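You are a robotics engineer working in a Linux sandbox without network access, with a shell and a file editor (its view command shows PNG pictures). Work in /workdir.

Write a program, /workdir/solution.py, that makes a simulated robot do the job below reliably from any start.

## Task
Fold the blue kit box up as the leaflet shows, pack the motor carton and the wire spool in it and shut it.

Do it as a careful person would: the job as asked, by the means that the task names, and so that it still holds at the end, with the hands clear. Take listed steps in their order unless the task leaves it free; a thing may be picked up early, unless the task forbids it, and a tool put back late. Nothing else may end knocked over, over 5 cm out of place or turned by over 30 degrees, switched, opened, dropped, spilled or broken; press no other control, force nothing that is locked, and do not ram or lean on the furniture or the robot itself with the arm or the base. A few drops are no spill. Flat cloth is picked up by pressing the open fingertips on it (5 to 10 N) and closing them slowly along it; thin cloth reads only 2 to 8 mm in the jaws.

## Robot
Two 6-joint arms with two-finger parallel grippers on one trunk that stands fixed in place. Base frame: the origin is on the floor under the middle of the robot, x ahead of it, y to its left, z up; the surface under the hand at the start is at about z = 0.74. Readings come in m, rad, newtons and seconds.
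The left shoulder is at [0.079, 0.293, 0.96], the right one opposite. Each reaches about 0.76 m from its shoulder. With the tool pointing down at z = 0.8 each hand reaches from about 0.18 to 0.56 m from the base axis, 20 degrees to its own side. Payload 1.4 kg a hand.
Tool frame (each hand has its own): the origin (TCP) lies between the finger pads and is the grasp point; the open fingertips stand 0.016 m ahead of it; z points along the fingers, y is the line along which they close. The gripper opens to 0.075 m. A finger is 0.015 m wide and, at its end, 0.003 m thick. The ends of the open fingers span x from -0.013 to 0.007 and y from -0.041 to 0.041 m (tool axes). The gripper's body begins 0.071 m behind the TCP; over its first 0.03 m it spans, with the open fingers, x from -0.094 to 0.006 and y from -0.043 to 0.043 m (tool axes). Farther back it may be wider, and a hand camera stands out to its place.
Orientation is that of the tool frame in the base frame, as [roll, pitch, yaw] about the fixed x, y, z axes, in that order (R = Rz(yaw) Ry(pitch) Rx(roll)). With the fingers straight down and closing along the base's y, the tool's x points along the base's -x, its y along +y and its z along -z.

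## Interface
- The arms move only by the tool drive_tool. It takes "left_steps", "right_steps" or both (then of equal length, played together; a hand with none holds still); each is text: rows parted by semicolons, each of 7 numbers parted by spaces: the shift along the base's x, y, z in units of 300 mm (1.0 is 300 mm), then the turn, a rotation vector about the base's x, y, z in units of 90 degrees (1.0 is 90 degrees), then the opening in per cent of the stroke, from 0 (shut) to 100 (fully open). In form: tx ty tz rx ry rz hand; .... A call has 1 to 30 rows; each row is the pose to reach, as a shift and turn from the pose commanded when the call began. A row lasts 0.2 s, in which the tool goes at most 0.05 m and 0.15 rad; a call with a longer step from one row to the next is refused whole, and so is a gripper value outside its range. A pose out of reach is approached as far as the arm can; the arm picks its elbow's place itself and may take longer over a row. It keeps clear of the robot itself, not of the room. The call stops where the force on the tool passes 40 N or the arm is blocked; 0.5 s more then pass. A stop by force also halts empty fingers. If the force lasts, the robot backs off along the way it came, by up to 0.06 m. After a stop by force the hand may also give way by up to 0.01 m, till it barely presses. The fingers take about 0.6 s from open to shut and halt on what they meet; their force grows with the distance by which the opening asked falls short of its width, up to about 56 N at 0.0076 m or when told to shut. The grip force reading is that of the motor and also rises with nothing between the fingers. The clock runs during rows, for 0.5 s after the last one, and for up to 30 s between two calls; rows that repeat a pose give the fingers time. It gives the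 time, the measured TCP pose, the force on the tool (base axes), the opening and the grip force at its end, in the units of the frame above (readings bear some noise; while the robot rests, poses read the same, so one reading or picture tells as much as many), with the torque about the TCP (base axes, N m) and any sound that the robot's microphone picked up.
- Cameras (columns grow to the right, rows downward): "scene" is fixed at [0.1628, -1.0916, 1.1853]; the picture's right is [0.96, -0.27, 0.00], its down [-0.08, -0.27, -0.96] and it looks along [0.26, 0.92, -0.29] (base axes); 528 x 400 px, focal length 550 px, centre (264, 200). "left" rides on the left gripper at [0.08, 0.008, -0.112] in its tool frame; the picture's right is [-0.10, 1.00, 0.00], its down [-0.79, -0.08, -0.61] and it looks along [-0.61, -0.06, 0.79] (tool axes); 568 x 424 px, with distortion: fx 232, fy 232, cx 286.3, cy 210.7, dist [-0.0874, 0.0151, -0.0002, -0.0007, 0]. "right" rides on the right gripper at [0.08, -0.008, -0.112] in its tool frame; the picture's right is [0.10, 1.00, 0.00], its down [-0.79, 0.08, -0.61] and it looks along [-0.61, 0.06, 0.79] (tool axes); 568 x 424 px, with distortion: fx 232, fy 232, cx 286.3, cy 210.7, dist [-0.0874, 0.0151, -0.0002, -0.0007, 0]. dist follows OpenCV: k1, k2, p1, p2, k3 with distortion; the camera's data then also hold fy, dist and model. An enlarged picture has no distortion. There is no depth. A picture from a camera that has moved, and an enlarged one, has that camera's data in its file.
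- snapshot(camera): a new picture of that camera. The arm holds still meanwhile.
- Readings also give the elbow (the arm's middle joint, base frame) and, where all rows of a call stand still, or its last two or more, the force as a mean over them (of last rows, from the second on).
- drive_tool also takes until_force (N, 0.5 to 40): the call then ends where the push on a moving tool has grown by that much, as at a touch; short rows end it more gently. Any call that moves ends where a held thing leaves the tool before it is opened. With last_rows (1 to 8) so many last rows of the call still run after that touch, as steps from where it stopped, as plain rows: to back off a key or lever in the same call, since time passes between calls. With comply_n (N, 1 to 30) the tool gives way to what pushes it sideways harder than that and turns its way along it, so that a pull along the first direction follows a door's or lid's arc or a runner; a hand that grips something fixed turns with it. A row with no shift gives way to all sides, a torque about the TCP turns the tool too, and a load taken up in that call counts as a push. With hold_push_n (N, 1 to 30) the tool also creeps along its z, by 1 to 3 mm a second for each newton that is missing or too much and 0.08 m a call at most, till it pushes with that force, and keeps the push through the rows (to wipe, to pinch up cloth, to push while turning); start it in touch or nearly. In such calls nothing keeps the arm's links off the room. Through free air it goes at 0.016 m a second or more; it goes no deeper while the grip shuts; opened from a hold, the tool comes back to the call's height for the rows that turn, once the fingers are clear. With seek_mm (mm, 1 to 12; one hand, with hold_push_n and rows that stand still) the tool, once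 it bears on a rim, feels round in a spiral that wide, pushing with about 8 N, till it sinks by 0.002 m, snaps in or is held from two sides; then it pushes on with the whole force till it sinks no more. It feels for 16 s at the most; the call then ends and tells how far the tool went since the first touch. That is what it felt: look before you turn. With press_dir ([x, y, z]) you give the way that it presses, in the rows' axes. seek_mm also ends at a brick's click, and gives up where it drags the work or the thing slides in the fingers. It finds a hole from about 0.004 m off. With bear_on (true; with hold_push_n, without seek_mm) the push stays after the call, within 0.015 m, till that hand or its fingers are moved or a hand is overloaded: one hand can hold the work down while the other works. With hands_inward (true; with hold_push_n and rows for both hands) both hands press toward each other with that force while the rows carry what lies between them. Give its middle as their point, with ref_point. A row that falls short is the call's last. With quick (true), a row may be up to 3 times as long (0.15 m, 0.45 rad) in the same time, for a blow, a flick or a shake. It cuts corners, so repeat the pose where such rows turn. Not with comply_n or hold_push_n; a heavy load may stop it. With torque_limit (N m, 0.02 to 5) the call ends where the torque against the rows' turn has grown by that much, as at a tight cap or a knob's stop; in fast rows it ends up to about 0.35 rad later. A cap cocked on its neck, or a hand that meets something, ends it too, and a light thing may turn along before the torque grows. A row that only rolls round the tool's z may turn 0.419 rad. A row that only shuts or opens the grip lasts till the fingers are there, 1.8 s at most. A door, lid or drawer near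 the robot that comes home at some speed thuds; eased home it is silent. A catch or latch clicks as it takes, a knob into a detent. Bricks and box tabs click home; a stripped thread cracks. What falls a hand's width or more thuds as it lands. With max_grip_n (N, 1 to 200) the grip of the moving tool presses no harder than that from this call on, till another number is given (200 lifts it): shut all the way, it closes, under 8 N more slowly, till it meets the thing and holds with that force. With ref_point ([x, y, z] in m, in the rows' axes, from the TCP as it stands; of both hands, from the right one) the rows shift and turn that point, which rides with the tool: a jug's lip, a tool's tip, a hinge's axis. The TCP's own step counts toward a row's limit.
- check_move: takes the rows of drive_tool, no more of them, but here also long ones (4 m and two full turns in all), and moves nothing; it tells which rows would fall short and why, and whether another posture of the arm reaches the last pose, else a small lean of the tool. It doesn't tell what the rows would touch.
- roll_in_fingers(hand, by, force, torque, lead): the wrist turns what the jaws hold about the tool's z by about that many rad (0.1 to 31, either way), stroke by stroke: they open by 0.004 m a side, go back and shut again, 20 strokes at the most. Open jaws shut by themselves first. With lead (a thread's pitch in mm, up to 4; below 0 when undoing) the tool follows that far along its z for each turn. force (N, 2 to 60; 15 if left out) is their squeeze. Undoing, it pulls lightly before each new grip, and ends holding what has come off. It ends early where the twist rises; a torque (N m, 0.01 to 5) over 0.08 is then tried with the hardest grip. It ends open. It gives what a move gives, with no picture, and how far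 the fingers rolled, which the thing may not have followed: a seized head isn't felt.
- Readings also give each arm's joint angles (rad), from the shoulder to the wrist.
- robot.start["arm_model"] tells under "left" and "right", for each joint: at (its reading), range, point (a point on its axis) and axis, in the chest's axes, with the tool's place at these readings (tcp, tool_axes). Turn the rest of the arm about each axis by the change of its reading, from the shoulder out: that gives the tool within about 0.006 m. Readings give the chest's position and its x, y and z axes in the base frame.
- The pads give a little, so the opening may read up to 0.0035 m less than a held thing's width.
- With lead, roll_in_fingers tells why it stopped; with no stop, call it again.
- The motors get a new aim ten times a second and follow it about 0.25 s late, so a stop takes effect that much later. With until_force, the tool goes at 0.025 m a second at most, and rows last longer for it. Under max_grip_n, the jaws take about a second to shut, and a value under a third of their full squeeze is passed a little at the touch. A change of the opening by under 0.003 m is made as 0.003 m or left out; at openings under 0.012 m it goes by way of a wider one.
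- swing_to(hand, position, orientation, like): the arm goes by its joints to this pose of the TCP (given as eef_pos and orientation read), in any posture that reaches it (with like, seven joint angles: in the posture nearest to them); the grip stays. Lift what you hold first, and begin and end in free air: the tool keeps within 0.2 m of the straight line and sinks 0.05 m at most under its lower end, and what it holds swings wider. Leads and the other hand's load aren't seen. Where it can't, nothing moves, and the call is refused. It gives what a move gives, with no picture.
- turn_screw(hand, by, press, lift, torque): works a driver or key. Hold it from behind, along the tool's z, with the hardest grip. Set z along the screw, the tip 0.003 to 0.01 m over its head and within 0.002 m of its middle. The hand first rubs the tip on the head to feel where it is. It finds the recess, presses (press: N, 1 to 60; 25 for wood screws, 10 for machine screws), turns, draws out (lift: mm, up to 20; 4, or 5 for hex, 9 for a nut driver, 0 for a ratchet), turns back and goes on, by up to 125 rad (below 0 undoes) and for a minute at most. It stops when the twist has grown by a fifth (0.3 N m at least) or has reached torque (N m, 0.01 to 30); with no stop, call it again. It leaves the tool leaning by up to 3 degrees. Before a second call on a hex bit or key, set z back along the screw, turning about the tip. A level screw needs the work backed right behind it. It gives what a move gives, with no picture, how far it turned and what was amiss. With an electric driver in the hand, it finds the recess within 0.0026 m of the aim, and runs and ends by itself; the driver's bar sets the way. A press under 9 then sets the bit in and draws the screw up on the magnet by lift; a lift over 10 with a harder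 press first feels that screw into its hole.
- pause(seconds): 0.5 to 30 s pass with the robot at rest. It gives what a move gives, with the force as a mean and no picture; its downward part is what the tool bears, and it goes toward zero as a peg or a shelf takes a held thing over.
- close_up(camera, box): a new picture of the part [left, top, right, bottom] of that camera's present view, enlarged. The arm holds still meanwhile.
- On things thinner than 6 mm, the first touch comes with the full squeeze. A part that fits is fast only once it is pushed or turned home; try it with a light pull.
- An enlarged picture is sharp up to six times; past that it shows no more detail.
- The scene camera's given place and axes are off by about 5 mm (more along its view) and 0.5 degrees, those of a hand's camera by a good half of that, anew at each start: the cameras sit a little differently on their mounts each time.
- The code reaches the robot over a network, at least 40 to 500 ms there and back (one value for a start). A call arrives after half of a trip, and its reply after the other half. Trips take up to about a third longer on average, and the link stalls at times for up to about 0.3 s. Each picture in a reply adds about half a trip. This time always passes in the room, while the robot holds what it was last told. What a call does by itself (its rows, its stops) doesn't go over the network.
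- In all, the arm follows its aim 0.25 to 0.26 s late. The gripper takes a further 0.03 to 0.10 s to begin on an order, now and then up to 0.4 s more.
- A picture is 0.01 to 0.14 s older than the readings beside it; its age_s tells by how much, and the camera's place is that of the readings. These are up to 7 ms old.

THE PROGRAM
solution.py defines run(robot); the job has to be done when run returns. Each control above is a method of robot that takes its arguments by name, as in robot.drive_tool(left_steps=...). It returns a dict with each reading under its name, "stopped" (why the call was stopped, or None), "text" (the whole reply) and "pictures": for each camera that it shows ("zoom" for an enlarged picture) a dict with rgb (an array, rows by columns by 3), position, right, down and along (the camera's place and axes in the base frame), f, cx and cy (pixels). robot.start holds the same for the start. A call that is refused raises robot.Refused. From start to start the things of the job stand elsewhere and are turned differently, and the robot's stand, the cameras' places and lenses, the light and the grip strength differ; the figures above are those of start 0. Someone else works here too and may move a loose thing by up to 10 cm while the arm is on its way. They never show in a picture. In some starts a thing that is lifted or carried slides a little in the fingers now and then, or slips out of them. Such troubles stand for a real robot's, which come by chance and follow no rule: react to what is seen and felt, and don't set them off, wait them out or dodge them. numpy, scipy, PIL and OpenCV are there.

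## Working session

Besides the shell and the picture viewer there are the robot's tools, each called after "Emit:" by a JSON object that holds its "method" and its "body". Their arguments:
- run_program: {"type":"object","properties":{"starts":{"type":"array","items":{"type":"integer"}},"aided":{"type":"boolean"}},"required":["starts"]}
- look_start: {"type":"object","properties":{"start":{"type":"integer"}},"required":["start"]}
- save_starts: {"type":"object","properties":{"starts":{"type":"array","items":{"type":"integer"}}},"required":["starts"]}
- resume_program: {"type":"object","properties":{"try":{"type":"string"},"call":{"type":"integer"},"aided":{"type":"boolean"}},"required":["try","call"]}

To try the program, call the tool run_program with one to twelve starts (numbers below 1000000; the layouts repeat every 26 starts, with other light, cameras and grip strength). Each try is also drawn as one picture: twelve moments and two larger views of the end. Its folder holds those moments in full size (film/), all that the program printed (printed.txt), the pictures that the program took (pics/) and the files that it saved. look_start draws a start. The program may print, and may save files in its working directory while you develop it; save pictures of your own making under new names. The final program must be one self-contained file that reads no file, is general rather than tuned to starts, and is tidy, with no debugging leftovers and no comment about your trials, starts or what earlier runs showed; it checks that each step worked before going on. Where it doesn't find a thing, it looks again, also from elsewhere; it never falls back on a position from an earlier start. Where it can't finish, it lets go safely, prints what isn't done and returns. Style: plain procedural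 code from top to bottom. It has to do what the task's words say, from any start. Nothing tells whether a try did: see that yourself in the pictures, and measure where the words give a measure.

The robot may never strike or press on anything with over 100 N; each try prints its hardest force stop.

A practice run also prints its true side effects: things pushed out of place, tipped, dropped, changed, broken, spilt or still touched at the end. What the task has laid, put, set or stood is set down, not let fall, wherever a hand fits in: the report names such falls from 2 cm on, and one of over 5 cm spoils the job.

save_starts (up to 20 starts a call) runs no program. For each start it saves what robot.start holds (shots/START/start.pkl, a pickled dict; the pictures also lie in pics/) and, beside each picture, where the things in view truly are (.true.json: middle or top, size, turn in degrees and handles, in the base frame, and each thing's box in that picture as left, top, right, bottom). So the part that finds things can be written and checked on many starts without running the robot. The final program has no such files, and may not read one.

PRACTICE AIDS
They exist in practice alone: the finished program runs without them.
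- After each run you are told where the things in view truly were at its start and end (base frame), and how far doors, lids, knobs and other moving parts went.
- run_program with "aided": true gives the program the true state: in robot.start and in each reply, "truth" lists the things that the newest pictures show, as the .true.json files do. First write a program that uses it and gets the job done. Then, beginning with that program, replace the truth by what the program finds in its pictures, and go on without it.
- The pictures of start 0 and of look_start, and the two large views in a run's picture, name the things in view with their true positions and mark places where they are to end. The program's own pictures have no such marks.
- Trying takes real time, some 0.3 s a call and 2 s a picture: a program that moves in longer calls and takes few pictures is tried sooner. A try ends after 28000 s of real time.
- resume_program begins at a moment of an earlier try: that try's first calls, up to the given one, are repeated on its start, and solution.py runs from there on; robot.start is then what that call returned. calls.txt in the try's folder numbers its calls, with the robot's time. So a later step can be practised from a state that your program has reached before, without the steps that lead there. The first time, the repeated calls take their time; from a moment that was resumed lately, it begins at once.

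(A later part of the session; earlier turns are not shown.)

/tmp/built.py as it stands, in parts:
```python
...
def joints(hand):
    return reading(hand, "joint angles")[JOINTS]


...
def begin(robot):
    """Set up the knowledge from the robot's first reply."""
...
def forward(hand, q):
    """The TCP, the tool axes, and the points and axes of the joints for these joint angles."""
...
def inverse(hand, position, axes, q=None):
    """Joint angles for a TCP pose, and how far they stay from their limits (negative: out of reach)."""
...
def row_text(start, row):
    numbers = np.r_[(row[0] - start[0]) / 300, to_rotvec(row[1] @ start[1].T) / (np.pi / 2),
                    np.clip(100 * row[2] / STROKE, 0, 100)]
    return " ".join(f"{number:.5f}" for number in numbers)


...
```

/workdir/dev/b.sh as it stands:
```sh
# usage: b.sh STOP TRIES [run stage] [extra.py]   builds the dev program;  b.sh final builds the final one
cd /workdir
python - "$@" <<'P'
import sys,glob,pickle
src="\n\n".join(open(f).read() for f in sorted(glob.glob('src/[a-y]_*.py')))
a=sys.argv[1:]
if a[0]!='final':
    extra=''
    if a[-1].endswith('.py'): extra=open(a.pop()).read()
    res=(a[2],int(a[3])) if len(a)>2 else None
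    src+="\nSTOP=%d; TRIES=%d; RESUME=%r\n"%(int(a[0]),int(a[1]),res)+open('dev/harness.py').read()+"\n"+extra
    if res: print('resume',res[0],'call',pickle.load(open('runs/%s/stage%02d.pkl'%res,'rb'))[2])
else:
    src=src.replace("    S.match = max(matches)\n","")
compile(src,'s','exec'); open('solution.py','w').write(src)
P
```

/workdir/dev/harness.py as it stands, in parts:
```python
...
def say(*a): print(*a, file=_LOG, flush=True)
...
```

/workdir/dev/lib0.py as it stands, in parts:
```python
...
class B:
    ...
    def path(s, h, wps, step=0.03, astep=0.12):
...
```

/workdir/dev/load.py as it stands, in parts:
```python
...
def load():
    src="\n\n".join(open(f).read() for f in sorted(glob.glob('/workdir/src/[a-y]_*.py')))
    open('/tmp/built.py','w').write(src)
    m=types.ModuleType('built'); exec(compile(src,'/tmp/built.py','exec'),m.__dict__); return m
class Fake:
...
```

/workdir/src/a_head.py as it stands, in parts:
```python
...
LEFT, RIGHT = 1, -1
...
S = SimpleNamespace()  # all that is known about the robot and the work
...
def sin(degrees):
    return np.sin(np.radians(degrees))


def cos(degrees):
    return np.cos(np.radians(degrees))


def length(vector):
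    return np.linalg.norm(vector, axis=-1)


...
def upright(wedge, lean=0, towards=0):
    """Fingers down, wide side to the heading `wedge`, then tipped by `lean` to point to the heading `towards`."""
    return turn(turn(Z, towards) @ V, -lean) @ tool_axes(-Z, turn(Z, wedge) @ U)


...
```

```bash
cd /workdir; cut -c1-200 runs/061_start14/log.txt
```

```text
#### stage 9 fold the left front ear in call 194 time 318.1 real 0
  195 r travel -61 -89 106 > -59 -87 107 box(0,-1,-0,t0)   
LOOK 196 r 189/0.88 ok [375.7 -14.3  -3.6] err [0.2 0.2 0.1] feL -10/-10 beL -3/-10 cpu0.4
  197 r travel 30 -40 78 > 29 -38 79 box(-0,-0,-0,t0)   
  198 r 30 -40 12 > 32 -39 16  F1,-0,2 g0 box(-0,-0,-0,t0)   
  199 r 30 -40 -2 > 29 -40 3 b-2,-2,0 F1,-0,2 g0 box(-0,-0,-0,t0)   
  200 r 30 -40 -10 > 29 -40 2 b-1,-1,0 F-1,-1,6 g0 box(-0,-0,-0,t0)   
  201 r 30 -40 -18 > 28 -39 2 b-0,-1,0 F-3,-3,9 g0 box(-0,-0,-0,t0)   
  202 l travel -71 80 106 > -71 79 109 box(-0,-0,-0,t0)   
LOOK 203 l 150/0.92 ok [375.2 -14.4  -3.7] err [-0.2  0.1  0.1] beL -3/-10 cpu0.2
  204 l travel -113 87 96 > -114 86 95 box(0,1,-0,t0)   
  205 l -108 86 21 > -111 87 21  F-0,-1,1 g40 box(0,1,-0,t0) feL=-6 sL=73  
  206 l jaws 0 > 2.0 box(-0,9,-1,t0) feL=25 sL=87
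  208 l -41 75 21 > -41 76 20  F1,-1,-0 g2 box(-3,9,3,t0) feL=156 sL=88  
   ! 209 left hand out of reach, approached as far as the arm can: row 7 (row 7: the arm would meet the other arm; short by 0.005 m and 0.157 rad)
  209 l -72 52 22 > -59 56 21  F0,-1,0 g2 box(-3,10,3,t0) feL=116 CUT 
  210 l -59 56 21 > -59 56 21  F1,-1,1 g2 box(-3,10,3,t0)   
  211 l jaws 24 > 24.1 box(-3,10,3,t0) feL=105
   ! 212 left hand out of reach, approached as far as the arm can: row 1 (row 1: the arm would meet the other arm; short by 0.022 m and 0.0 rad)
  212 l -56 54 90 > -58 56 20  F0,-0,0 g24 box(-3,10,3,t0)  CUT 
  213 l travel -71 80 106 > -80 72 98 box(-28,15,21,t25) fr=2 feL=162 sL=46 bk=7 wR=2 lid=3  
LOOK 214 l 39/0.15? 15/0.07? FAILED [375.2 -14.4  -3.7] err [ 26.8 -16.9 -20.9] feL 93/162 sL 88/46 bk 1/7 beL -3/-10 wR -2/2 lid -0/3 cpu0.8
  215 l travel -74 131 104 > -77 107 109 box(-17,59,14,t24) feR=-2 sR=70 feL=126 sL=37 bk=-1 lid=0  
LOOK 216 l 20/0.05? 34/0.09? FAILED [375.2 -14.4  -3.7] err [ 12.8 -59.9 -13.9] sR 82/70 feL 93/126 sL 88/37 beL -3/-10 wR -2/2 cpu0.6
  217 l travel -97 59 164 > -85 61 160 box(-34,27,34,t45) sR=58 beR=3 feL=166 sL=28 bk=21 wR=5 lid=7  
LOOK 218 l 3/0.02? 50/0.20? FAILED [375.2 -14.4  -3.7] err [ 31.8 -28.9 -33.9] sR 82/57 beR -2/3 feL 93/166 sL 88/27 bk 1/21 beL -3/-10 wR -2/5 lid -0/7 cpu0.6
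Traceback (most recent call last):
  File "solution.py", line 1506, in run
    try: done = attempt(counted)
                ~~~~~~~^^^^^^^^^
  File "solution.py", line 1397, in attempt
    if step():
       ~~~~^^
  File "solution.py", line 1505, in counted
    return step()
  File "solution.py", line 1368, in <lambda>
    ("fold the left front ear in", lambda: fold_front_ear(LEFT)),
                                           ~~~~~~~~~~~~~~^^^^^^
  File "solution.py", line 1105, in fold_front_ear
    inspect(side, name)
    ~~~~~~~^^^^^^^^^^^^
  File "solution.py", line 767, in inspect
    raise Unfinished("the box is not to be seen")
<run_path>.Unfinished: the box is not to be seen

#### end 9 call 218 time 362.5 real 34
```

View /workdir/runs/061_start14/film.png

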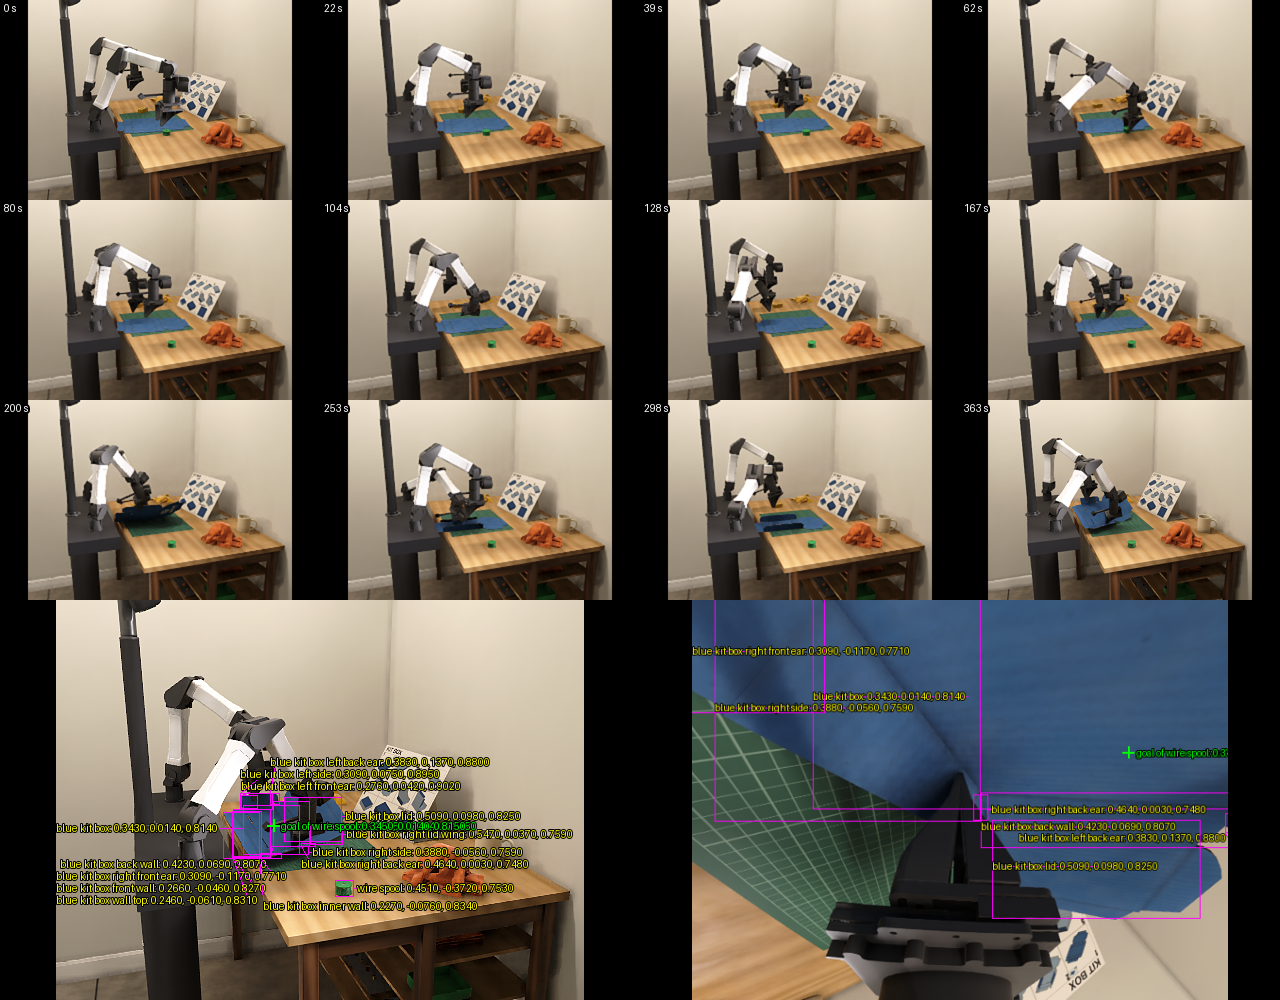

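```bash
cd /workdir; ls dev; grep -n -i "ear" dev/lib1.py | head -40; for f in dev/e2[4-9].py dev/e3*.py; do grep -l -i "ear" $f; done
```

```text
b.sh
cal1.py
cal2.py
cal3.py
e1.py
e10.py
e11.py
e12.py
e13.py
e14.py
e15.py
e16.py
e17.py
e18.py
e19.py
e2.py
e20.py
e21.py
e22.py
e23.py
e24.py
e25.py
e26.py
e27.py
e28.py
e29.py
e3.py
e30.py
e31.py
e32.py
e33.py
e34.py
e35.py
e36.py
e37.py
e38.py
e39.py
e4.py
e40.py
e41.py
e42.py
e43.py
e44.py
e45.py
e46.py
e47.py
e48.py
e5.py
e6.py
e7.py
e8.py
e9.py
harness.py
kin.py
lg.sh
lib0.py
lib1.py
load.py
mk.sh
mont.py
off.py
r1.py
r2.py
t1.py
t2.py
t3.py
t4.py
t5.py
t6.py
t7.py
vis.py
11:SHORT={'left side':'sideL','right side':'sideR','left front ear':'fearL','right front ear':'fearR','left back ear':'bearL','right back ear':'bearR','front wall':'front','wall top':'top','inner wall':'inner','back wall':'back','lid flap':'flap','lid':'lid','left lid wing':'wingL','right lid wing':'wingR'}
132:def ear(b,s,e,amax=152,side=78):
138:    b.mv(**{h:[P(a,r) for a,r in ((30,24),(55,26),(75,30),(95,32),(115,32),(135,32))]},step=0.012); look(b,'ear 135')
139:    off=servo(b,{h:[P(amax)]},extra=3,cap=20,tol=1.5); wait(b,2,h); look(b,'ear over')
140:    b.mv(**{h:[P(a) for a in (130,105,80)]+[(P(80)[0]+70*Z,R,0)]}); look(b,'ear')
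141:def earpose(s,e,a,side=80,r=20,z=14,gap=0,dn=0,phi=0):
145:def ear(b,s,e,side=80):
147:    P=lambda a,**k: earpose(s,e,a,side,phi=phi,r=18,**k)
152:    b.mv(**{h:[P(a0,gap=0)]},hold=3); look(b,'ear pinched')
153:    b.mv(**{h:[P(a) for a in np.linspace(a0,amax,17)[1:]]},astep=0.135,hold=18); look(b,'ear over')
155:    b.mv(**{h:[P(88,gap=24)]},hold=2); b.mv(**{h:[P(88,gap=24,z=80)]}); look(b,'ear')
206:def ears(b,e):
207:    hold(b,-1,-30*e,-45,d=18); ear(b,1,e); park(b,1); unhold(b,-1); b.setbox()
208:    hold(b,1,-30*e,45,d=18); ear(b,-1,e); park(b,-1); unhold(b,1); look(b,'ears'); b.setbox()
267:def back_ear(b,s):
268:    k='bearL' if s>0 else 'bearR'; A=angs(b); rev=s<0; a0=0 if rev else 18
271:    b.mv(left=[P(a) for a in np.linspace(a0,150,18)[1:]],astep=0.135,hold=18); look(b,'ear over')
273:    b.mv(left=[P(88,gap=24)],hold=2); b.mv(left=[P(88,90,gap=24)]); look(b,'ear')
310:def back_ear(b,s,a0=None,amax=162):
311:    k='bearL' if s>0 else 'bearR'; A=angs(b); rev=s<0; a0=a0 or (0 if rev else 18)
314:    b.mv(left=[P(a) for a in np.linspace(a0,amax,18)[1:]],astep=0.135,hold=18); look(b,'ear over')
316:    b.mv(left=[P(92,gap=24)],hold=2); b.mv(left=[P(92,90,gap=24)]); look(b,'ear')
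dev/e24.py
dev/e37.py
dev/e38.py
```

```bash
cd /workdir; grep -h -o "the arm would meet[^;)]*" -r runs/*/printed.txt runs/*/log.txt 2>/dev/null | sort | uniq -c; cat dev/load.py; python - <<'P'
import pickle
d=pickle.load(open('shots/14/start.pkl','rb')); print(d.keys()); print(d['arm_model']['left'])
P
```

```text
     27 the arm would meet the other arm
      7 the arm would meet the robot's body
import glob,types,sys,pickle,numpy as np
np.set_printoptions(precision=2,suppress=True,linewidth=200)
def load():
    src="\n\n".join(open(f).read() for f in sorted(glob.glob('/workdir/src/[a-y]_*.py')))
    open('/tmp/built.py','w').write(src)
    m=types.ModuleType('built'); exec(compile(src,'/tmp/built.py','exec'),m.__dict__); return m
class Fake:
    def __init__(s,start): s.start=start; s.pic=None
    def snapshot(s,camera): return {'pictures':{camera:s.pic}}
dict_keys(['stopped', 'text', 'time', 'left_eef_pos', 'left_orientation', 'left_force', 'left_wrist_torque', 'left_finger_gap', 'left_grasp_force', 'left_joint angles', 'left_elbow', 'right_eef_pos', 'right_orientation', 'right_force', 'right_wrist_torque', 'right_finger_gap', 'right_grasp_force', 'right_joint angles', 'right_elbow', 'chest position', 'chest axes', 'pictures', 'arm_model'])
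{'at': [0.3091, 0.27629, 0.0, 1.61792, 1.24896, 1.57586, 0.3084], 'range': [[-2.58309, 3.01942], [-1.53589, 2.05949], [0.0, 0.0], [0.03491, 3.05433], [-1.53589, 1.53589], [0.03491, 3.10669], [-2.05949, 2.05949]], 'point': [[0.06, 0.3, -0.0409], [0.079, 0.2939, 0.0], [0.079, 0.2939, 0.0], [0.1477, 0.272, 0.254], [0.3871, 0.1955, 0.233], [0.4246, 0.1835, 0.1589], [0.387, 0.1957, 0.1237]], 'axis': [[0.0, 0.0, -1.0], [0.3043, 0.9526, 0.0], [0.0, 0.0, 0.0], [0.3043, 0.9526, 0.0], [0.3043, 0.9526, 0.0], [0.9526, -0.3043, -0.0017], [0.0, -0.0054, 1.0]], 'slides': [False, False, False, False, False, False, False], 'tcp': [0.343, 0.1965, -0.0073], 'tool_axes': [[-1.0, 0.0008, 0.0], [0.0008, 1.0, 0.0054], [0.0, 0.0054, -1.0]]}
```

```bash
cd /workdir; sed -n 100,210p dev/lib1.py | cut -c1-260; grep -h "would meet" -r runs/*/printed.txt | cut -c1-220 | head -40
```

```text
    pl,pr=np.array([-20,108,0.]),np.array([-20,-108,0.])
    b.mv(left=[(pl+60*Z,RL,0),(pl+12*Z,RL,0)],right=[(pr+60*Z,RR,0),(pr+12*Z,RR,0)])
    b.mv(left=[(pl-4*Z,RL,0)],right=[(pr-4*Z,RR,0)],step=0.008)
    d=b.Rb.T@(np.r_[goal,0.74]-b.c)*1e3; a=yaw-np.degrees(np.arctan2(b.Rb[1,0],b.Rb[0,0]))
    ts=np.linspace(0,1,4)[1:]
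    servo(b,dict(left=[(rz(a*t)@pl+d*t-4*Z,RL,0) for t in ts],right=[(rz(a*t)@pr+d*t-4*Z,RR,0) for t in ts]),axes=(1,1,0),extra=3,cap=30,tol=4,gain=0.7,step=0.01)
    b.mv(left=[(rz(a)@pl+d-2*Z,RL,0),(rz(a)@pl+d+60*Z,RL,0)],right=[(rz(a)@pr+d-2*Z,RR,0),(rz(a)@pr+d+60*Z,RR,0)])
    look(b,'dragged want %s %s'%(d,yaw)); b.setbox()
def lever(b):
    hold(b,1,-10,112,t=24,d=26)
    pre=20
    def M(*a,**k): b.mv(right=[finger(-1,*a,10)],**k)
    M(-20,-155,40); M(-20,-145,-6,step=0.008); M(-20,-130+pre,-4,step=0.004)
    ws=[finger(-1,-20,86.5-216.5*np.cos(a)+pre*np.cos(a/2),4+216.5*np.sin(a)-pre*np.sin(a/2),10) for a in np.radians([10,21,33,42])]
    b.mv(right=ws+ws[-1:]*5+ws[::-1][1:]+[finger(-1,-20,-150,45,10)],step=0.145,quick=True)
    look(b,'lever')
def scoop(b,h,c,d,L,fwd=U,phi=20,G=45,r=14):
    """slide the lower finger under a panel of length L and pinch it at 32 deg"""
    def low(r,z): 
        p,R,g=pinch(c,d,32,0,phi,fwd,dn=G/2+1.2,gap=G); return (p+d*r+Z*(z-c[2]),R,g)
    b.mv(**{h:[low(L+35,60),low(L+22,20)]}); b.mv(**{h:[low(L+16,0)]},step=0.01); b.mv(**{h:[low(L+16,6)]})
    servo(b,{h:[low(r+2,5.5)]},axes=(1,1,0),extra=2,cap=20,tol=3,step=0.006)
    b.mv(**{h:[pinch(c,d,32,r,phi,fwd,dn=g/2,gap=g) for g in (34,22,10,0)]},hold=3)
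def turn(b,h,c,d,a0,a1,fwd=U,phi=25,r=14,dz=-2,hold=0):
    n=int(abs(a1-a0)/7.5)+1
    b.mv(**{h:[pinch(np.array(c)+dz*Z,d,a,r,phi,fwd) for a in np.linspace(a0,a1,n+1)[1:]]},astep=0.135,hold=hold)
def release(b,h,c,d,a,fwd=U,phi=25,r=14,G=24):
    b.mv(**{h:[pinch(c,d,a,r,phi,fwd,gap=G)]},hold=2); b.mv(**{h:[pinch(c,d,a,r+65,phi,fwd,gap=G)]})
def park(b,s): b.mv(**{HN[s]:[([0,s*200,130],lean(s,15),0)]})
def wedge(hd,tilt=0,tdir=0):
    """tool down, wedge heading hd, leaning tilt deg toward heading tdir"""
    return rz(tdir)@ry(-tilt)@rz(-tdir)@rz(hd)@DOWN
def ear(b,s,e,amax=152,side=78):
    h=HN[s]; z=16; c=np.array([e*73.5,s*(86.5+26/np.tan(rad(side))),z])
    R=wedge(-s*125) if e<0 else wedge(0,10,0)
    def P(a,r=32,n=6): return (c+r*np.array([e*np.cos(rad(a)),-s*np.sin(rad(a)),0])+n*np.array([e*np.sin(rad(a)),s*np.cos(rad(a)),0]),R,0)
    p0=P(0,22,40)[0] if e<0 else P(0,22,18)[0]
    b.mv(**{h:[(p0+70*Z,R,0),(p0,R,0)]})
    b.mv(**{h:[P(a,r) for a,r in ((30,24),(55,26),(75,30),(95,32),(115,32),(135,32))]},step=0.012); look(b,'ear 135')
    off=servo(b,{h:[P(amax)]},extra=3,cap=20,tol=1.5); wait(b,2,h); look(b,'ear over')
    b.mv(**{h:[P(a) for a in (130,105,80)]+[(P(80)[0]+70*Z,R,0)]}); look(b,'ear')
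def earpose(s,e,a,side=80,r=20,z=14,gap=0,dn=0,phi=0):
    t=rad(side); up=np.array([0,s*np.cos(t),np.sin(t)]); inn=np.array([0,-s*np.sin(t),np.cos(t)])
    d=e*U*np.cos(rad(a))+inn*np.sin(rad(a)); n=-e*U*np.sin(rad(a))+inn*np.cos(rad(a))
    return (np.array([e*73.5,s*86.5,1.5])+up*z+d*r+n*dn,frame(-up*np.cos(rad(phi))+d*np.sin(rad(phi)),-d),gap/0.75)
def ear(b,s,e,side=80):
    h=HN[s]; a0,amax,phi=(24,150,-8) if e<0 else (0,143,0)
    P=lambda a,**k: earpose(s,e,a,side,phi=phi,r=18,**k)
    p,R,g=P(a0,gap=44,dn=-12 if e<0 else 0)
    pre=[(p+80*Z,wedge(s*90),g)] if e<0 else []
    pre=[(p+80*Z,wedge(-s*80),g)] if e<0 else []
    b.mv(**{h:pre+[(p+60*Z,R,g),(p,R,g)]},astep=0.135)
    b.mv(**{h:[P(a0,gap=0)]},hold=3); look(b,'ear pinched')
    b.mv(**{h:[P(a) for a in np.linspace(a0,amax,17)[1:]]},astep=0.135,hold=18); look(b,'ear over')
    b.mv(**{h:[P(a) for a in np.linspace(amax,88,9)[1:]]},astep=0.135)
    b.mv(**{h:[P(88,gap=24)]},hold=2); b.mv(**{h:[P(88,gap=24,z=80)]}); look(b,'ear')
def carry(w,pivot,Rot_,shift=(0,0,0)):
    return (np.array(pivot)+Rot_@(w[0]-np.array(pivot))+np.array(shift),Rot_@w[1],w[2])
def shift_to(b,goal,yaw):
    return b.Rb.T@(np.r_[goal,0.74]-b.c)*1e3, yaw-np.degrees(np.arctan2(b.Rb[1,0],b.Rb[0,0]))
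def front_up(b,goal=(0.42,-0.04),yaw=45):
    c=np.array([0,-86.5,1.5]); phi=-14
    G=lambda r=14,gap=0: pinch(c,-V,78,r,phi,gap=gap)
    b.mv(right=[G(80,40),G(12,40)]); b.mv(right=[G()],hold=3)
    d,a=shift_to(b,goal,yaw)
    def Pn(p,t): 
        w=carry(G(),[-76.5,0,0],ry(-p),(np.interp(p,[30,80],[0,70]),0,-np.interp(p,[0,30,80],[0,4,12])))
        return carry(w,[0,0,0],rz(a*t),d*t)
    b.mv(right=[Pn(p,t) for p,t in ((10,0),(20,0),(28,0.2),(32,0.5),(36,0.75),(45,1),(55,1),(65,1),(73,1),(80,1))],hold=15); look(b,'pitch',(50,0,100),0.6)
    b.mv(right=[Pn(p,1) for p in (70,60,50,40,30,20,10,0)])
    b.mv(right=[carry(G(14,24),[0,0,0],rz(a),d)],hold=2); b.mv(right=[carry(G(110,24),[0,0,0],rz(a),d)]); look(b,'front'); b.setbox()
def press(b,h,u,v,R,d=30):
    b.mv(**{h:[([u,v,90],R,0),([u,v,12],R,0)]}); b.mv(**{h:[([u,v,-d],R,0)]},step=0.012)
def lead(u,z,t,g,v=-15):
    R=ry(-t)@wedge(90); a=np.array([np.cos(rad(t)),0,np.sin(rad(t))])
    return (np.array([u,v,z])-a*g/2,R,g/0.75)
def roll_over(b):
    b.mv(right=[lead(-175,120,35,40),lead(-170,48,35,40)])
    b.mv(right=[lead(u,z,35,40) for u,z in ((-145,47),(-128,63),(-102,74),(-72,74))],step=0.012); look(b,'curl',(-60,0,30),0.25)
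    off=None
    for u,z,t,g in ((-55,64,35,40),(-46,52,33,40),(-43,44,28,40),(-46,32,12,33),(-55,22,2,23),(-62,19,0,15)):
        off=servo(b,{'right':[lead(u,z,t,g)]},off,extra=1,cap=45,step=0.012); look(b,'curl',(-60,0,30),0.25)
    w=lead(-68.7,18,0,9.3)
    r=b.mv(right=[(w[0]+off['right'],w[1],0)],hold=4); look(b,'crimp',(-60,0,30),0.25); b.say(r['text'])
    b.mv(right=[(w[0],w[1],0)]); b.mv(right=[(w[0],w[1],40)],hold=2); b.mv(right=[(w[0]+90*Z,w[1],40)]); look(b,'free')
def world(b): b.c=np.array([0,0,0.74]); b.Rb=np.eye(3)
def item_pose(b,name,s):
    t=b.T[name]; hd=t['yaw'] if name=='motor carton' else 0
    return np.array(t['centre'][:2])*1e3,(hd+90+s*10)%180-90-s*10
def shift_item(b,name,s,to,hd2=0,z2=0):
    b.snap('scene'); world(b); h=HN[s]; p,hd=item_pose(b,name,s); R=wedge(hd,8,0); R2=wedge(hd2,8,0)
    b.mv(**{h:[([*p,90],R,100),([*p,5],R,100)]}); b.mv(**{h:[([*p,5],R,0)]},hold=4,max_grip_n=20)
    b.mv(**{h:[([*p,100],R,0),([*to,100],R2,0),([*to,4+z2],R2,0)]}); b.mv(**{h:[([*to,4+z2],R2,85)]},hold=2,max_grip_n=200); b.mv(**{h:[([*to,100],R2,85)]})
def sides(b):
    lever(b); b.setbox()
    cR=np.array([-20,-86.5,1.5]); cL=np.array([-20,86.5,1.5])
    scoop(b,'right',cR,-V,43)
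    def up(g): return np.array([-20,86.5-173*np.cos(rad(g)),1.5+173*np.sin(rad(g))])
    b.mv(right=[pinch(up(g),-V,a) for g,a in ((10,40),(20,50),(30,60),(36,70))],hold=10)
    unhold(b,1)
    b.mv(right=[pinch(up(g),-V,a) for g,a in ((24,70),(12,75),(0,80))])
    turn(b,'right',cR,-V,80,139,dz=-7,hold=20); turn(b,'right',cR,-V,139,80); look(b,'back'); b.setbox()
    scoop(b,'left',cL,V,43)
    release(b,'right',cR,-V,80); park(b,-1)
    turn(b,'left',cL,V,32,139,dz=-7,hold=20); turn(b,'left',cL,V,139,80)
    release(b,'left',cL,V,80); park(b,1); look(b,'sides'); b.setbox()
def ears(b,e):
    hold(b,-1,-30*e,-45,d=18); ear(b,1,e); park(b,1); unhold(b,-1); b.setbox()
    hold(b,1,-30*e,45,d=18); ear(b,-1,e); park(b,-1); unhold(b,1); look(b,'ears'); b.setbox()
def quarter(b,goal=(0.375,-0.03),yaw=90):
    c=np.array([-10,-86.5,1.5])
```

```bash
cd /workdir; cat > dev/x_coll.py <<'P'
def run(robot):
    begin(robot); rng = np.random.default_rng(1); data = []; t0 = time.time()
    def rnd(h):
        while True:
            p = np.array([rng.uniform(300, 480), rng.uniform(-80, 60) if h == RIGHT else 0, rng.uniform(745, 800)])
            R = upright(rng.uniform(-180, 180), rng.uniform(0, 50), rng.uniform(-180, 180))
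            if h == LEFT:
                a = rng.uniform(30, 150); d = np.array([cos(a), sin(a), rng.uniform(-0.1, 0.5)]); d /= length(d)
                p = PR + rng.uniform(-25, 25, 3) * [1, 1, 0.3] + 10 * d; far = p + 270 * d
                if min(inverse(h, x, R)[1] for x in (p, far, (p + far) / 2)) > 0.1: return p, far, R
            elif inverse(h, p, R)[1] > 0.1: return p, R
    def mid(h, R, p):
        q0 = joints(h); q1 = inverse(h, p, R)[0]
        return [forward(h, q0 + (q1 - q0) * t)[:2] for t in (0.33, 0.66, 1)]
    for i in range(500):
        PR, RR = rnd(RIGHT); p, far, RL = rnd(LEFT)
        L0 = S.arm[LEFT].command; R0 = S.arm[RIGHT].command
        up = np.array([380, 330, 900.])
        ml = mid(LEFT, RL, far); mr = mid(RIGHT, RR, PR)
        rl = [(x, R, 0) for x, R in ml] + [(far, RL, 0)] * 3 + [(p, RL, 0)]
        rr = [(R0[0] + [0, -100, 0], R0[1], 0)] * 3 + [(x, R, 0) for x, R in mr] + [(PR, RR, 0)]
        try: rep = robot.check_move(left_steps=';'.join(row_text(L0, r) for r in rl), right_steps=';'.join(row_text(R0, r) for r in rr))
        except robot.Refused as e: say('refused', e); continue
        data.append((PR, RR, p, far, RL, rep['text']))
        if i < 6: print(rep['text'][:500])
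        if time.time() - t0 > 400: break
    pickle.dump(data, open('coll.pkl', 'wb')); print(len(data))
P
sh dev/b.sh 1 1 dev/x_coll.py
```

```text
(no output)
```

Emit:
{"method": "run_program", "body": {"starts": [14], "aided": true}}

```text
start 14: the program ran to its end; ended at 171 s after 500 calls; force stops 0; side effects: none; picture: runs/062_start14/film.png
truly, at the start (base frame, m): blue kit box middle [0.386, -0.01, 0.741], turned -99.0 degrees; motor carton middle [0.458, 0.267, 0.754], turned 42.0 degrees; blue kit box inside top [0.388, -0.01, 0.743], turned -99.0 degrees; wire spool middle [0.478, -0.206, 0.753], turned -111.0 degrees; blue kit box left front ear middle [0.304, 0.112, 0.741], turned to -0.0 degrees (shut 90.0, open 0.0); blue kit box left side middle [0.403, 0.097, 0.741], turned to 0.0 degrees (shut 90.0, open 0.0); blue kit box left back ear middle [0.499, 0.081, 0.741], turned to 0.0 degrees (shut 90.0, open 0.0); blue kit box front wall middle [0.289, 0.005, 0.741], turned to -0.0 degrees (shut 90.0, open 0.0); blue kit box wall top middle [0.264, 0.009, 0.741], turned to -0.0 degrees (shut 90.0, open 0.0); blue kit box inner wall middle [0.24, 0.013, 0.741], turned to -0.0 degrees (shut 90.0, open 0.0); blue kit box back wall middle [0.483, -0.026, 0.741], turned to -0.0 degrees (shut 90.0, open 0.0); blue kit box left lid wing middle [0.593, 0.056, 0.741], turned to 0.0 degrees (shut 90.0, open 0.0); blue kit box right front ear middle [0.27, -0.101, 0.741], turned to -0.0 degrees (shut 90.0, open 0.0); blue kit box right side middle [0.369, -0.117, 0.741], turned to 0.0 degrees (shut 90.0, open 0.0); blue kit box lid middle [0.575, -0.04, 0.741], turned to 0.0 degrees (shut 90.0, open 0.0); blue kit box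 right back ear middle [0.465, -0.132, 0.741], turned to 0.0 degrees (shut 90.0, open 0.0)
truly, at the end (base frame, m): blue kit box middle [0.386, -0.01, 0.741], turned -99.0 degrees; motor carton middle [0.458, 0.267, 0.754], turned 42.0 degrees; blue kit box inside top [0.388, -0.01, 0.743], turned -99.0 degrees; wire spool middle [0.478, -0.206, 0.753], turned -111.0 degrees; blue kit box left front ear middle [0.304, 0.112, 0.741], turned to -0.0 degrees (shut 90.0, open 0.0); blue kit box left side middle [0.403, 0.097, 0.741], turned to 0.0 degrees (shut 90.0, open 0.0); blue kit box left back ear middle [0.499, 0.081, 0.741], turned to 0.0 degrees (shut 90.0, open 0.0); blue kit box front wall middle [0.289, 0.005, 0.741], turned to -0.0 degrees (shut 90.0, open 0.0); blue kit box wall top middle [0.264, 0.009, 0.741], turned to -0.0 degrees (shut 90.0, open 0.0); blue kit box inner wall middle [0.24, 0.013, 0.741], turned to -0.0 degrees (shut 90.0, open 0.0); blue kit box back wall middle [0.483, -0.026, 0.741], turned to -0.0 degrees (shut 90.0, open 0.0); blue kit box left lid wing middle [0.593, 0.056, 0.741], turned to 0.0 degrees (shut 90.0, open 0.0); blue kit box right front ear middle [0.27, -0.101, 0.741], turned to -0.0 degrees (shut 90.0, open 0.0); blue kit box right side middle [0.369, -0.117, 0.741], turned to 0.0 degrees (shut 90.0, open 0.0); blue kit box lid middle [0.575, -0.04, 0.741], turned to 0.0 degrees (shut 90.0, open 0.0); blue kit box right back ear middle [0.465, -0.132, 0.741], turned to 0.0 degrees (shut 90.0, open 0.0)
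truly, parts that move: blue kit box left front ear turns from 90 (shut) to 0 (open) degrees: -0 at the start, -0 to -0 on the way, -0 at the end; blue kit box left side turns from 90 (shut) to 0 (open) degrees: 0 at the start, 0 to 0 on the way, 0 at the end; blue kit box left back ear turns from 90 (shut) to 0 (open) degrees: 0 at the start, 0 to 0 on the way, 0 at the end; blue kit box front wall turns from 90 (shut) to 0 (open) degrees: -0 at the start, -0 to -0 on the way, -0 at the end; blue kit box wall top turns from 90 (shut) to 0 (open) degrees: -0 at the start, -0 to -0 on the way, -0 at the end; blue kit box inner wall turns from 90 (shut) to 0 (open) degrees: -0 at the start, -0 to -0 on the way, -0 at the end; blue kit box back wall turns from 90 (shut) to 0 (open) degrees: -0 at the start, -0 to -0 on the way, -0 at the end; blue kit box left lid wing turns from 90 (shut) to 0 (open) degrees: 0 at the start, 0 to 0 on the way, 0 at the end
left hand would fall short: row 7 (row 7: the arm would meet the other arm; short by 0.171 m and 0.0 rad; another posture of the arm reaches the last pose)
left hand would fall short: row 7 (row 7: the arm would meet the other arm; short by 0.156 m and 0.0 rad; another posture of the arm reaches the last pose)
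every row is in reach
left hand would fall short: row 7 (row 7: the arm would meet the other arm; short by 0.091 m and 0.0 rad; another posture of the arm reaches the last pose)
left hand would fall short: row 7 (row 7: the arm would meet the other arm; short by 0.11 m and 0.0 rad; another posture of the arm reaches the last pose)
every row is in reach
500
```

```bash
cd /workdir; cat > dev/fitcoll.py <<'P'
import sys,re,pickle; sys.path.insert(0,'dev')
from load import *
from scipy.optimize import least_squares
m=load(); m.begin(Fake(pickle.load(open('shots/14/start.pkl','rb'))))
D=pickle.load(open('runs/062_start14/coll.pkl','rb'))
rows=[]
for PR,RR,p,far,RL,t in D:
    g=re.match(r'left hand would fall short: row 7 \(row 7: the arm would meet the other arm; short by ([\d.]+) m and ([\d.]+) rad',t)
    if not g or 'right hand' in t or float(g[2])>0.01: continue
    s=float(g[1])*1e3
    if s>262: continue
    x=p+(far-p)/270*s
    F=[]
    for h,a,R in ((1,x,RL),(-1,PR,RR)):
        q=m.inverse(h,a,R)[0]; F.append(m.forward(h,q))
    rows.append(F)
print(len(rows), np.sort([float(x) for x in re.findall(r'short by ([\d.]+)',' '.join(d[-1] for d in D))])[:40])
pickle.dump(rows,open('/tmp/rows.pkl','wb'))
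A=[[np.array([r[h][k] for r in rows]) for k in range(4)] for h in (0,1)]
def segd(a,b,c,d):
    t=np.linspace(0,1,25)[:,None,None]; P=a+(b-a)*t; e=d-c
    s=np.clip(((P-c)*e).sum(-1)/((e*e).sum(-1)+1e-9),0,1)
    return np.linalg.norm(P-c-s[...,None]*e,axis=-1).min(0)
def caps(h,x):
    tcp,R,pts,ax=A[h]; T=lambda *v: tcp+R@np.array(v)
    return [(pts[:,2],pts[:,3],x[0]),(pts[:,3],pts[:,4],x[1]),(pts[:,4],T(x[3],0,x[4]),x[2]),(T(x[5],0,x[6]),T(x[7],0,x[8]),x[9]),(T(x[10],0,x[11]),T(x[12],0,x[13]),x[14])]
def allp(x): return np.array([[segd(a,b,c,d)-r-s for c,d,s in caps(1,x)] for a,b,r in caps(0,x)]).reshape(25,-1)
for i in range(3):
    x0=np.array([45,45,60,-44,-90,-30,-70,0,0,30,0,-120,80,-112,30])+np.random.randn(15)*5*i
    r=least_squares(lambda x: np.r_[allp(x).min(0),0.02*(x-x0)],x0,loss='soft_l1',f_scale=3)
    e=allp(r.x); print(r.x.round(0), np.percentile(e.min(0),[1,10,50,90,99]), np.bincount(e.argmin(0),minlength=25).reshape(5,5).tolist())
P
python dev/fitcoll.py
```

```text
323 [0.   0.   0.   0.   0.   0.   0.   0.01 0.01 0.01 0.01 0.01 0.01 0.01 0.01 0.01 0.01 0.01 0.01 0.01 0.01 0.01 0.01 0.01 0.01 0.01 0.01 0.01 0.01 0.01 0.01 0.01 0.01 0.01 0.01 0.01 0.01 0.01 0.01
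 0.01]
[  56.   48.   49.  -42. -126.  -88.  -47.  106.  -26.    3.   28. -107.  243. -131.  -32.] [-37.91 -11.78  -0.08  13.27  46.67] [[12, 1, 6, 0, 0], [2, 0, 2, 0, 0], [54, 33, 144, 3, 18], [0, 0, 18, 21, 0], [0, 3, 6, 0, 0]]
[  27.   51.   -5.  105.  -64. -104.  -57.   42.  -60.    6.  -33. -109.  104. -105.    5.] [-17.28  -9.43   0.01  13.01  49.56] [[0, 3, 0, 0, 0], [5, 205, 1, 0, 12], [0, 5, 0, 0, 2], [0, 18, 6, 12, 8], [0, 23, 1, 1, 21]]
[  23.   51.    6. -100.  -47.  -22.  -60.  -11.  -49.   24.  -35. -112.  106. -108.    5.] [-20.19  -9.11  -0.34  12.65  48.61] [[0, 2, 0, 0, 0], [5, 194, 1, 0, 13], [0, 15, 2, 6, 9], [0, 4, 9, 4, 6], [0, 28, 3, 0, 22]]
```

```bash
cd /workdir; python - <<'P'
import pickle,re,collections
D=pickle.load(open('runs/062_start14/coll.pkl','rb'))
v=[(round(float(a)*1e3),float(b)) for d in D for a,b in re.findall(r'other arm; short by ([\d.]+) m and ([\d.]+)',d[-1])]
print(sorted(collections.Counter(a for a,b in v).items()))
print(collections.Counter(re.sub(r'[\d.]+','#',d[-1])[:150] for d in D).most_common(8))
P
```

```text
[(4, 3), (6, 1), (7, 1), (8, 4), (9, 2), (10, 2), (11, 2), (13, 1), (14, 2), (17, 2), (18, 1), (19, 1), (20, 3), (21, 2), (23, 1), (24, 1), (26, 3), (27, 1), (28, 2), (29, 3), (30, 2), (31, 1), (32, 1), (33, 1), (34, 3), (35, 1), (36, 2), (37, 1), (38, 1), (39, 2), (40, 2), (41, 1), (43, 7), (44, 2), (46, 1), (47, 1), (49, 1), (51, 1), (53, 1), (54, 1), (55, 2), (56, 3), (57, 1), (58, 2), (59, 1), (60, 2), (61, 4), (64, 4), (65, 1), (66, 1), (68, 2), (69, 3), (70, 2), (71, 2), (72, 2), (73, 3), (74, 5), (75, 1), (76, 2), (79, 2), (80, 3), (81, 1), (82, 3), (83, 2), (84, 4), (85, 4), (86, 4), (88, 1), (89, 1), (90, 2), (91, 2), (93, 1), (94, 1), (95, 1), (96, 5), (97, 2), (98, 3), (99, 3), (100, 3), (102, 1), (103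, 2), (104, 2), (105, 3), (106, 2), (107, 1), (108, 1), (110, 2), (111, 2), (112, 2), (113, 4), (114, 2), (115, 1), (116, 2), (117, 2), (118, 3), (120, 1), (121, 1), (122, 1), (123, 1), (124, 5), (125, 1), (128, 1), (130, 1), (131, 2), (132, 3), (133, 3), (134, 2), (135, 4), (136, 1), (137, 2), (139, 4), (141, 1), (142, 2), (145, 1), (147, 1), (148, 1), (150, 1), (153, 2), (155, 1), (156, 2), (157, 2), (159, 2), (160, 2), (161, 1), (162, 4), (163, 2), (165, 1), (166, 4), (167, 3), (168, 3), (169, 1), (170, 1), (171, 2), (172, 2), (173, 2), (176, 2), (177, 5), (179, 1), (184, 2), (186, 2), (187, 4), (189, 1), (190, 1), (192, 2), (194, 1), (195, 1), (198, 2), (199, 1), (200, 2), (203, 1), (204, 1), (205, 2), (206, 1), (207, 2), (209, 5), (210, 2), (211, 1), (212, 2), (213, 2), (216, 3), (217, 1), (219, 2), (221, 3), (226, 4), (227, 1), (229, 3), (236, 2), (239, 1), (242, 2), (253, 1), (254, 2), (259, 1), (260, 1), (261, 1), (265, 1), (266, 1), (268, 3), (269, 2)]
[('left hand would fall short: row # (row #: the arm would meet the other arm; short by # m and # rad; another posture of the arm reaches the last pose)', 326), ("left hand would fall short: row #, #, #, #, # (row #: the arm would meet the robot's body; short by # m and # rad; another posture of the arm reaches ", 80), ('every row is in reach', 53), ("left hand would fall short: row #, #, #, #, #, # (row #: the arm would meet the robot's body; short by # m and # rad; another posture of the arm reach", 14), ("left hand would fall short: row # (row #: the arm would meet the robot's body; short by # m and # rad; another posture of the arm reaches the last pos", 11), ('left hand would fall short: row # (row #: the arm would meet the other arm; short by # m and # rad; another posture of the arm reaches the last pose)\n',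 9), ("left hand would fall short: row #, #, #, #, #, # (row #: the arm would meet the robot's body; short by # m and # rad; no clear posture reaches the las", 2), ("left hand would fall short: row #, #, #, # (row #: the arm would meet the robot's body; short by # m and # rad; another posture of the arm reaches the", 2)]
```

```bash
cd /workdir; sed -i 's/default_rng(1)/default_rng(2)/; s/range(500)/range(3500)/; s/> 400: break/> 1500: break/; s/if i < 6: print.*/pass/' dev/x_coll.py; sh dev/b.sh 1 1 dev/x_coll.py
```

```text
(no output)
```

Emit:
{"method": "run_program", "body": {"starts": [14], "aided": true}}

```text
start 14: the program ran to its end; ended at 1226 s after 3500 calls; force stops 0; side effects: none; picture: runs/063_start14/film.png
truly, at the start (base frame, m): blue kit box middle [0.386, -0.01, 0.741], turned -99.0 degrees; motor carton middle [0.458, 0.267, 0.754], turned 42.0 degrees; blue kit box inside top [0.388, -0.01, 0.743], turned -99.0 degrees; wire spool middle [0.478, -0.206, 0.753], turned -111.0 degrees; blue kit box left front ear middle [0.304, 0.112, 0.741], turned to -0.0 degrees (shut 90.0, open 0.0); blue kit box left side middle [0.403, 0.097, 0.741], turned to 0.0 degrees (shut 90.0, open 0.0); blue kit box left back ear middle [0.499, 0.081, 0.741], turned to 0.0 degrees (shut 90.0, open 0.0); blue kit box front wall middle [0.289, 0.005, 0.741], turned to -0.0 degrees (shut 90.0, open 0.0); blue kit box wall top middle [0.264, 0.009, 0.741], turned to -0.0 degrees (shut 90.0, open 0.0); blue kit box inner wall middle [0.24, 0.013, 0.741], turned to -0.0 degrees (shut 90.0, open 0.0); blue kit box back wall middle [0.483, -0.026, 0.741], turned to -0.0 degrees (shut 90.0, open 0.0); blue kit box left lid wing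 middle [0.593, 0.056, 0.741], turned to 0.0 degrees (shut 90.0, open 0.0); blue kit box right front ear middle [0.27, -0.101, 0.741], turned to -0.0 degrees (shut 90.0, open 0.0); blue kit box right side middle [0.369, -0.117, 0.741], turned to 0.0 degrees (shut 90.0, open 0.0); blue kit box lid middle [0.575, -0.04, 0.741], turned to 0.0 degrees (shut 90.0, open 0.0); blue kit box right back ear middle [0.465, -0.132, 0.741], turned to 0.0 degrees (shut 90.0, open 0.0)
truly, at the end (base frame, m): blue kit box middle [0.386, -0.01, 0.741], turned -99.0 degrees; motor carton middle [0.458, 0.267, 0.754], turned 42.0 degrees; blue kit box inside top [0.388, -0.01, 0.743], turned -99.0 degrees; wire spool middle [0.478, -0.206, 0.753], turned -111.0 degrees; blue kit box left front ear middle [0.304, 0.112, 0.741], turned to -0.0 degrees (shut 90.0, open 0.0); blue kit box left side middle [0.403, 0.097, 0.741], turned to 0.0 degrees (shut 90.0, open 0.0); blue kit box left back ear middle [0.499, 0.081, 0.741], turned to 0.0 degrees (shut 90.0, open 0.0); blue kit box front wall middle [0.289, 0.005, 0.741], turned to -0.0 degrees (shut 90.0, open 0.0); blue kit box wall top middle [0.264, 0.009, 0.741], turned to -0.0 degrees (shut 90.0, open 0.0); blue kit box inner wall middle [0.24, 0.013, 0.741], turned to -0.0 degrees (shut 90.0, open 0.0); blue kit box back wall middle [0.483, -0.026, 0.741], turned to -0.0 degrees (shut 90.0, open 0.0); blue kit box left lid wing middle [0.593, 0.056, 0.741], turned to 0.0 degrees (shut 90.0, open 0.0); blue kit box right front ear middle [0.27, -0.101, 0.741], turned to -0.0 degrees (shut 90.0, open 0.0); blue kit box right side middle [0.369, -0.117, 0.741], turned to 0.0 degrees (shut 90.0, open 0.0); blue kit box lid middle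 [0.575, -0.04, 0.741], turned to 0.0 degrees (shut 90.0, open 0.0); blue kit box right back ear middle [0.465, -0.132, 0.741], turned to 0.0 degrees (shut 90.0, open 0.0)
truly, parts that move: blue kit box left front ear turns from 90 (shut) to 0 (open) degrees: -0 at the start, -0 to -0 on the way, -0 at the end; blue kit box left side turns from 90 (shut) to 0 (open) degrees: 0 at the start, 0 to 0 on the way, 0 at the end; blue kit box left back ear turns from 90 (shut) to 0 (open) degrees: 0 at the start, 0 to 0 on the way, 0 at the end; blue kit box front wall turns from 90 (shut) to 0 (open) degrees: -0 at the start, -0 to -0 on the way, -0 at the end; blue kit box wall top turns from 90 (shut) to 0 (open) degrees: -0 at the start, -0 to -0 on the way, -0 at the end; blue kit box inner wall turns from 90 (shut) to 0 (open) degrees: -0 at the start, -0 to -0 on the way, -0 at the end; blue kit box back wall turns from 90 (shut) to 0 (open) degrees: -0 at the start, -0 to -0 on the way, -0 at the end; blue kit box left lid wing turns from 90 (shut) to 0 (open) degrees: 0 at the start, 0 to 0 on the way, 0 at the end
3500
```

```bash
cd /workdir; nproc; cat > dev/fitcoll.py <<'P'
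import sys,re,pickle,os; sys.path.insert(0,'dev')
from load import *
from scipy.optimize import least_squares, minimize
m=load(); m.begin(Fake(pickle.load(open('shots/14/start.pkl','rb'))))
def frames(h,q):
    tcp,R,pts,ax=m.forward(h,q)
    def fr(o,a,b):
        a=a/np.linalg.norm(a); b=b-a*(a@b); b/=np.linalg.norm(b); return np.c_[a,b,np.cross(a,b),o]
    return np.array([np.c_[R,tcp], fr(pts[4],ax[5],ax[4]), fr(pts[3],ax[4],ax[3]), fr(pts[2],pts[3]-pts[2],ax[2])])
if not os.path.exists('/tmp/rows2.pkl'):
  rows=[]
  for PR,RR,p,far,RL,t in pickle.load(open('runs/062_start14/coll.pkl','rb'))+pickle.load(open('runs/063_start14/coll.pkl','rb')):
    g=re.match(r'left hand would fall short: row 7 \(row 7: the arm would meet the other arm; short by ([\d.]+) m and ([\d.]+) rad',t)
    if not g or 'right hand' in t or float(g[2])>0.01: continue
    s=float(g[1])*1e3
    if s>255: continue
    x=p+(far-p)/270*s
    rows.append([frames(h,m.inverse(h,a,R)[0]) for h,a,R in ((1,x,RL),(-1,PR,RR))])
  pickle.dump(np.array(rows),open('/tmp/rows2.pkl','wb'))
F=pickle.load(open('/tmp/rows2.pkl','rb')); print(F.shape)
init=[(0,0,0,5,15),(0,-15,0,-25,25),(0,-20,20,-70,30),(0,-20,-20,-70,30),(0,-70,20,-80,30),(0,-70,-20,-80,30),(0,-44,0,-110,40),(0,-44,0,-150,40),(0,80,0,-112,30),(0,40,0,-120,25),(0,-45,0,-50,25),(0,80,20,-112,20),(0,80,-20,-112,20),
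 (1,0,0,0,45),(1,0,30,0,40),(1,0,-30,0,40),(1,30,0,0,35),(2,0,0,0,45),(2,0,30,0,35),(2,0,-30,0,35),(2,40,0,-30,35),(2,-40,0,-30,35),(2,0,0,-50,35),(2,0,0,50,35),(3,220,0,0,35),(3,180,0,0,35),(3,140,0,0,35),(3,100,0,0,35),(3,50,0,0,35),(3,0,0,0,45)]
k=np.array([i[0] for i in init]); x0=np.array([i[1:] for i in init],float)
def gaps(x,F):
    P=[np.einsum('nkij,kj->nki',F[:,h][:,k],np.c_[x[:,:3],np.ones(len(x))]) for h in (0,1)]
    d=P[0][:,:,None]-P[1][:,None]; L=np.linalg.norm(d,axis=-1)
    return L-x[:,3,None]-x[None,:,3], d/L[...,None]
if __name__=='__main__':
  tr=F[200:]; x=x0.copy()
  for T in (12,8,5,3,2,1.5):
    def f(v):
        x=v.reshape(-1,4); g,u=gaps(x,tr); mn=g.min((1,2)); w=np.exp(-(g-mn[:,None,None])/T); s=w.sum((1,2)); e=mn-T*np.log(s); w/=s[:,None,None]
        c=np.sqrt(1+(e/2)**2); w*=(e/4/c)[:,None,None]
        G=np.zeros_like(x); G[:,3]=-w.sum((0,2))-w.sum((0,1))
        G[:,:3]=np.einsum('nkij,nki->kj',tr[:,0][:,k][...,:3],(w[...,None]*u).sum(2))-np.einsum('nkij,nki->kj',tr[:,1][:,k][...,:3],(w[...,None]*u).sum(1))
        return c.sum()+0.002*((x-x0)**2).sum(),(G+0.004*(x-x0)).ravel()
    x=minimize(f,x.ravel(),jac=True,method='L-BFGS-B',options=dict(maxiter=120)).x.reshape(-1,4)
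    print(T,np.percentile(gaps(x,F[:200])[0].min((1,2)),[1,10,50,90,99]),flush=True)
  g=gaps(x,F)[0].reshape(len(F),-1).argmin(1); n=np.bincount(np.r_[g//len(k),g%len(k)],minlength=len(k))
  for a,b,c in zip(k,x.round(0),n): print(a,b,c,end='; ')
  pickle.dump((k,x),open('dev/spheres.pkl','wb'))
P
time python dev/fitcoll.py
```

```text
2
(2459, 2, 4, 3, 4)
12 [-2.08  3.45 12.52 21.8  28.1 ]
8 [-5.71 -0.1   7.09 13.14 17.97]
5 [-7.43 -1.76  3.92  8.97 13.16]
3 [-9.03 -3.34  1.61  6.5  11.09]
2 [-9.12 -3.9   1.07  5.63 12.24]
1.5 [-8.95 -4.14  0.7   5.37 11.96]
0 [  2. -60. -10.   9.] 51; 0 [-47.   3. -49.   4.] 39; 0 [ -0.  44. -74.   5.] 41; 0 [ -8. -61. -63.   9.] 110; 0 [-99.  48. -65.   5.] 112; 0 [-84. -59. -78.   6.] 113; 0 [ -95.   -2. -103.    7.] 101; 0 [ -33.   28. -119.    8.] 59; 0 [  75.    6. -103.    6.] 51; 0 [  69.   -0. -140.    6.] 106; 0 [-94. -57. -54.   6.] 107; 0 [  97.    3. -127.    5.] 227; 0 [ 121.  -39. -127.  -14.] 38; 1 [ 5. 37. 16. 19.] 160; 1 [  2.  50. -30.   3.] 408; 1 [ -2. -31.   1.  34.] 1098; 1 [16. 29. -3. 28.] 341; 2 [-4. 23. 34. 23.] 175; 2 [-40.  34.  -1.   3.] 22; 2 [  8. -13.  -4.  38.] 83; 2 [ 76.  -6. -87.  21.] 475; 2 [ -1.  -7. -25.  36.] 126; 2 [-3. 17. -2. 36.] 190; 2 [-69.  -0.  52.  33.] 534; 3 [240.   9. -16.  36.] 102; 3 [180.   6.   2.  29.] 24; 3 [144.   2.  20.  36.] 15; 3 [86.  8.  1. 25.] 5; 3 [46. 36. 29. 40.] 4; 3 [ 4.  6. -4. 53.] 1; 
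real	2m34.105s
user	3m13.566s
sys	0m29.844s
```

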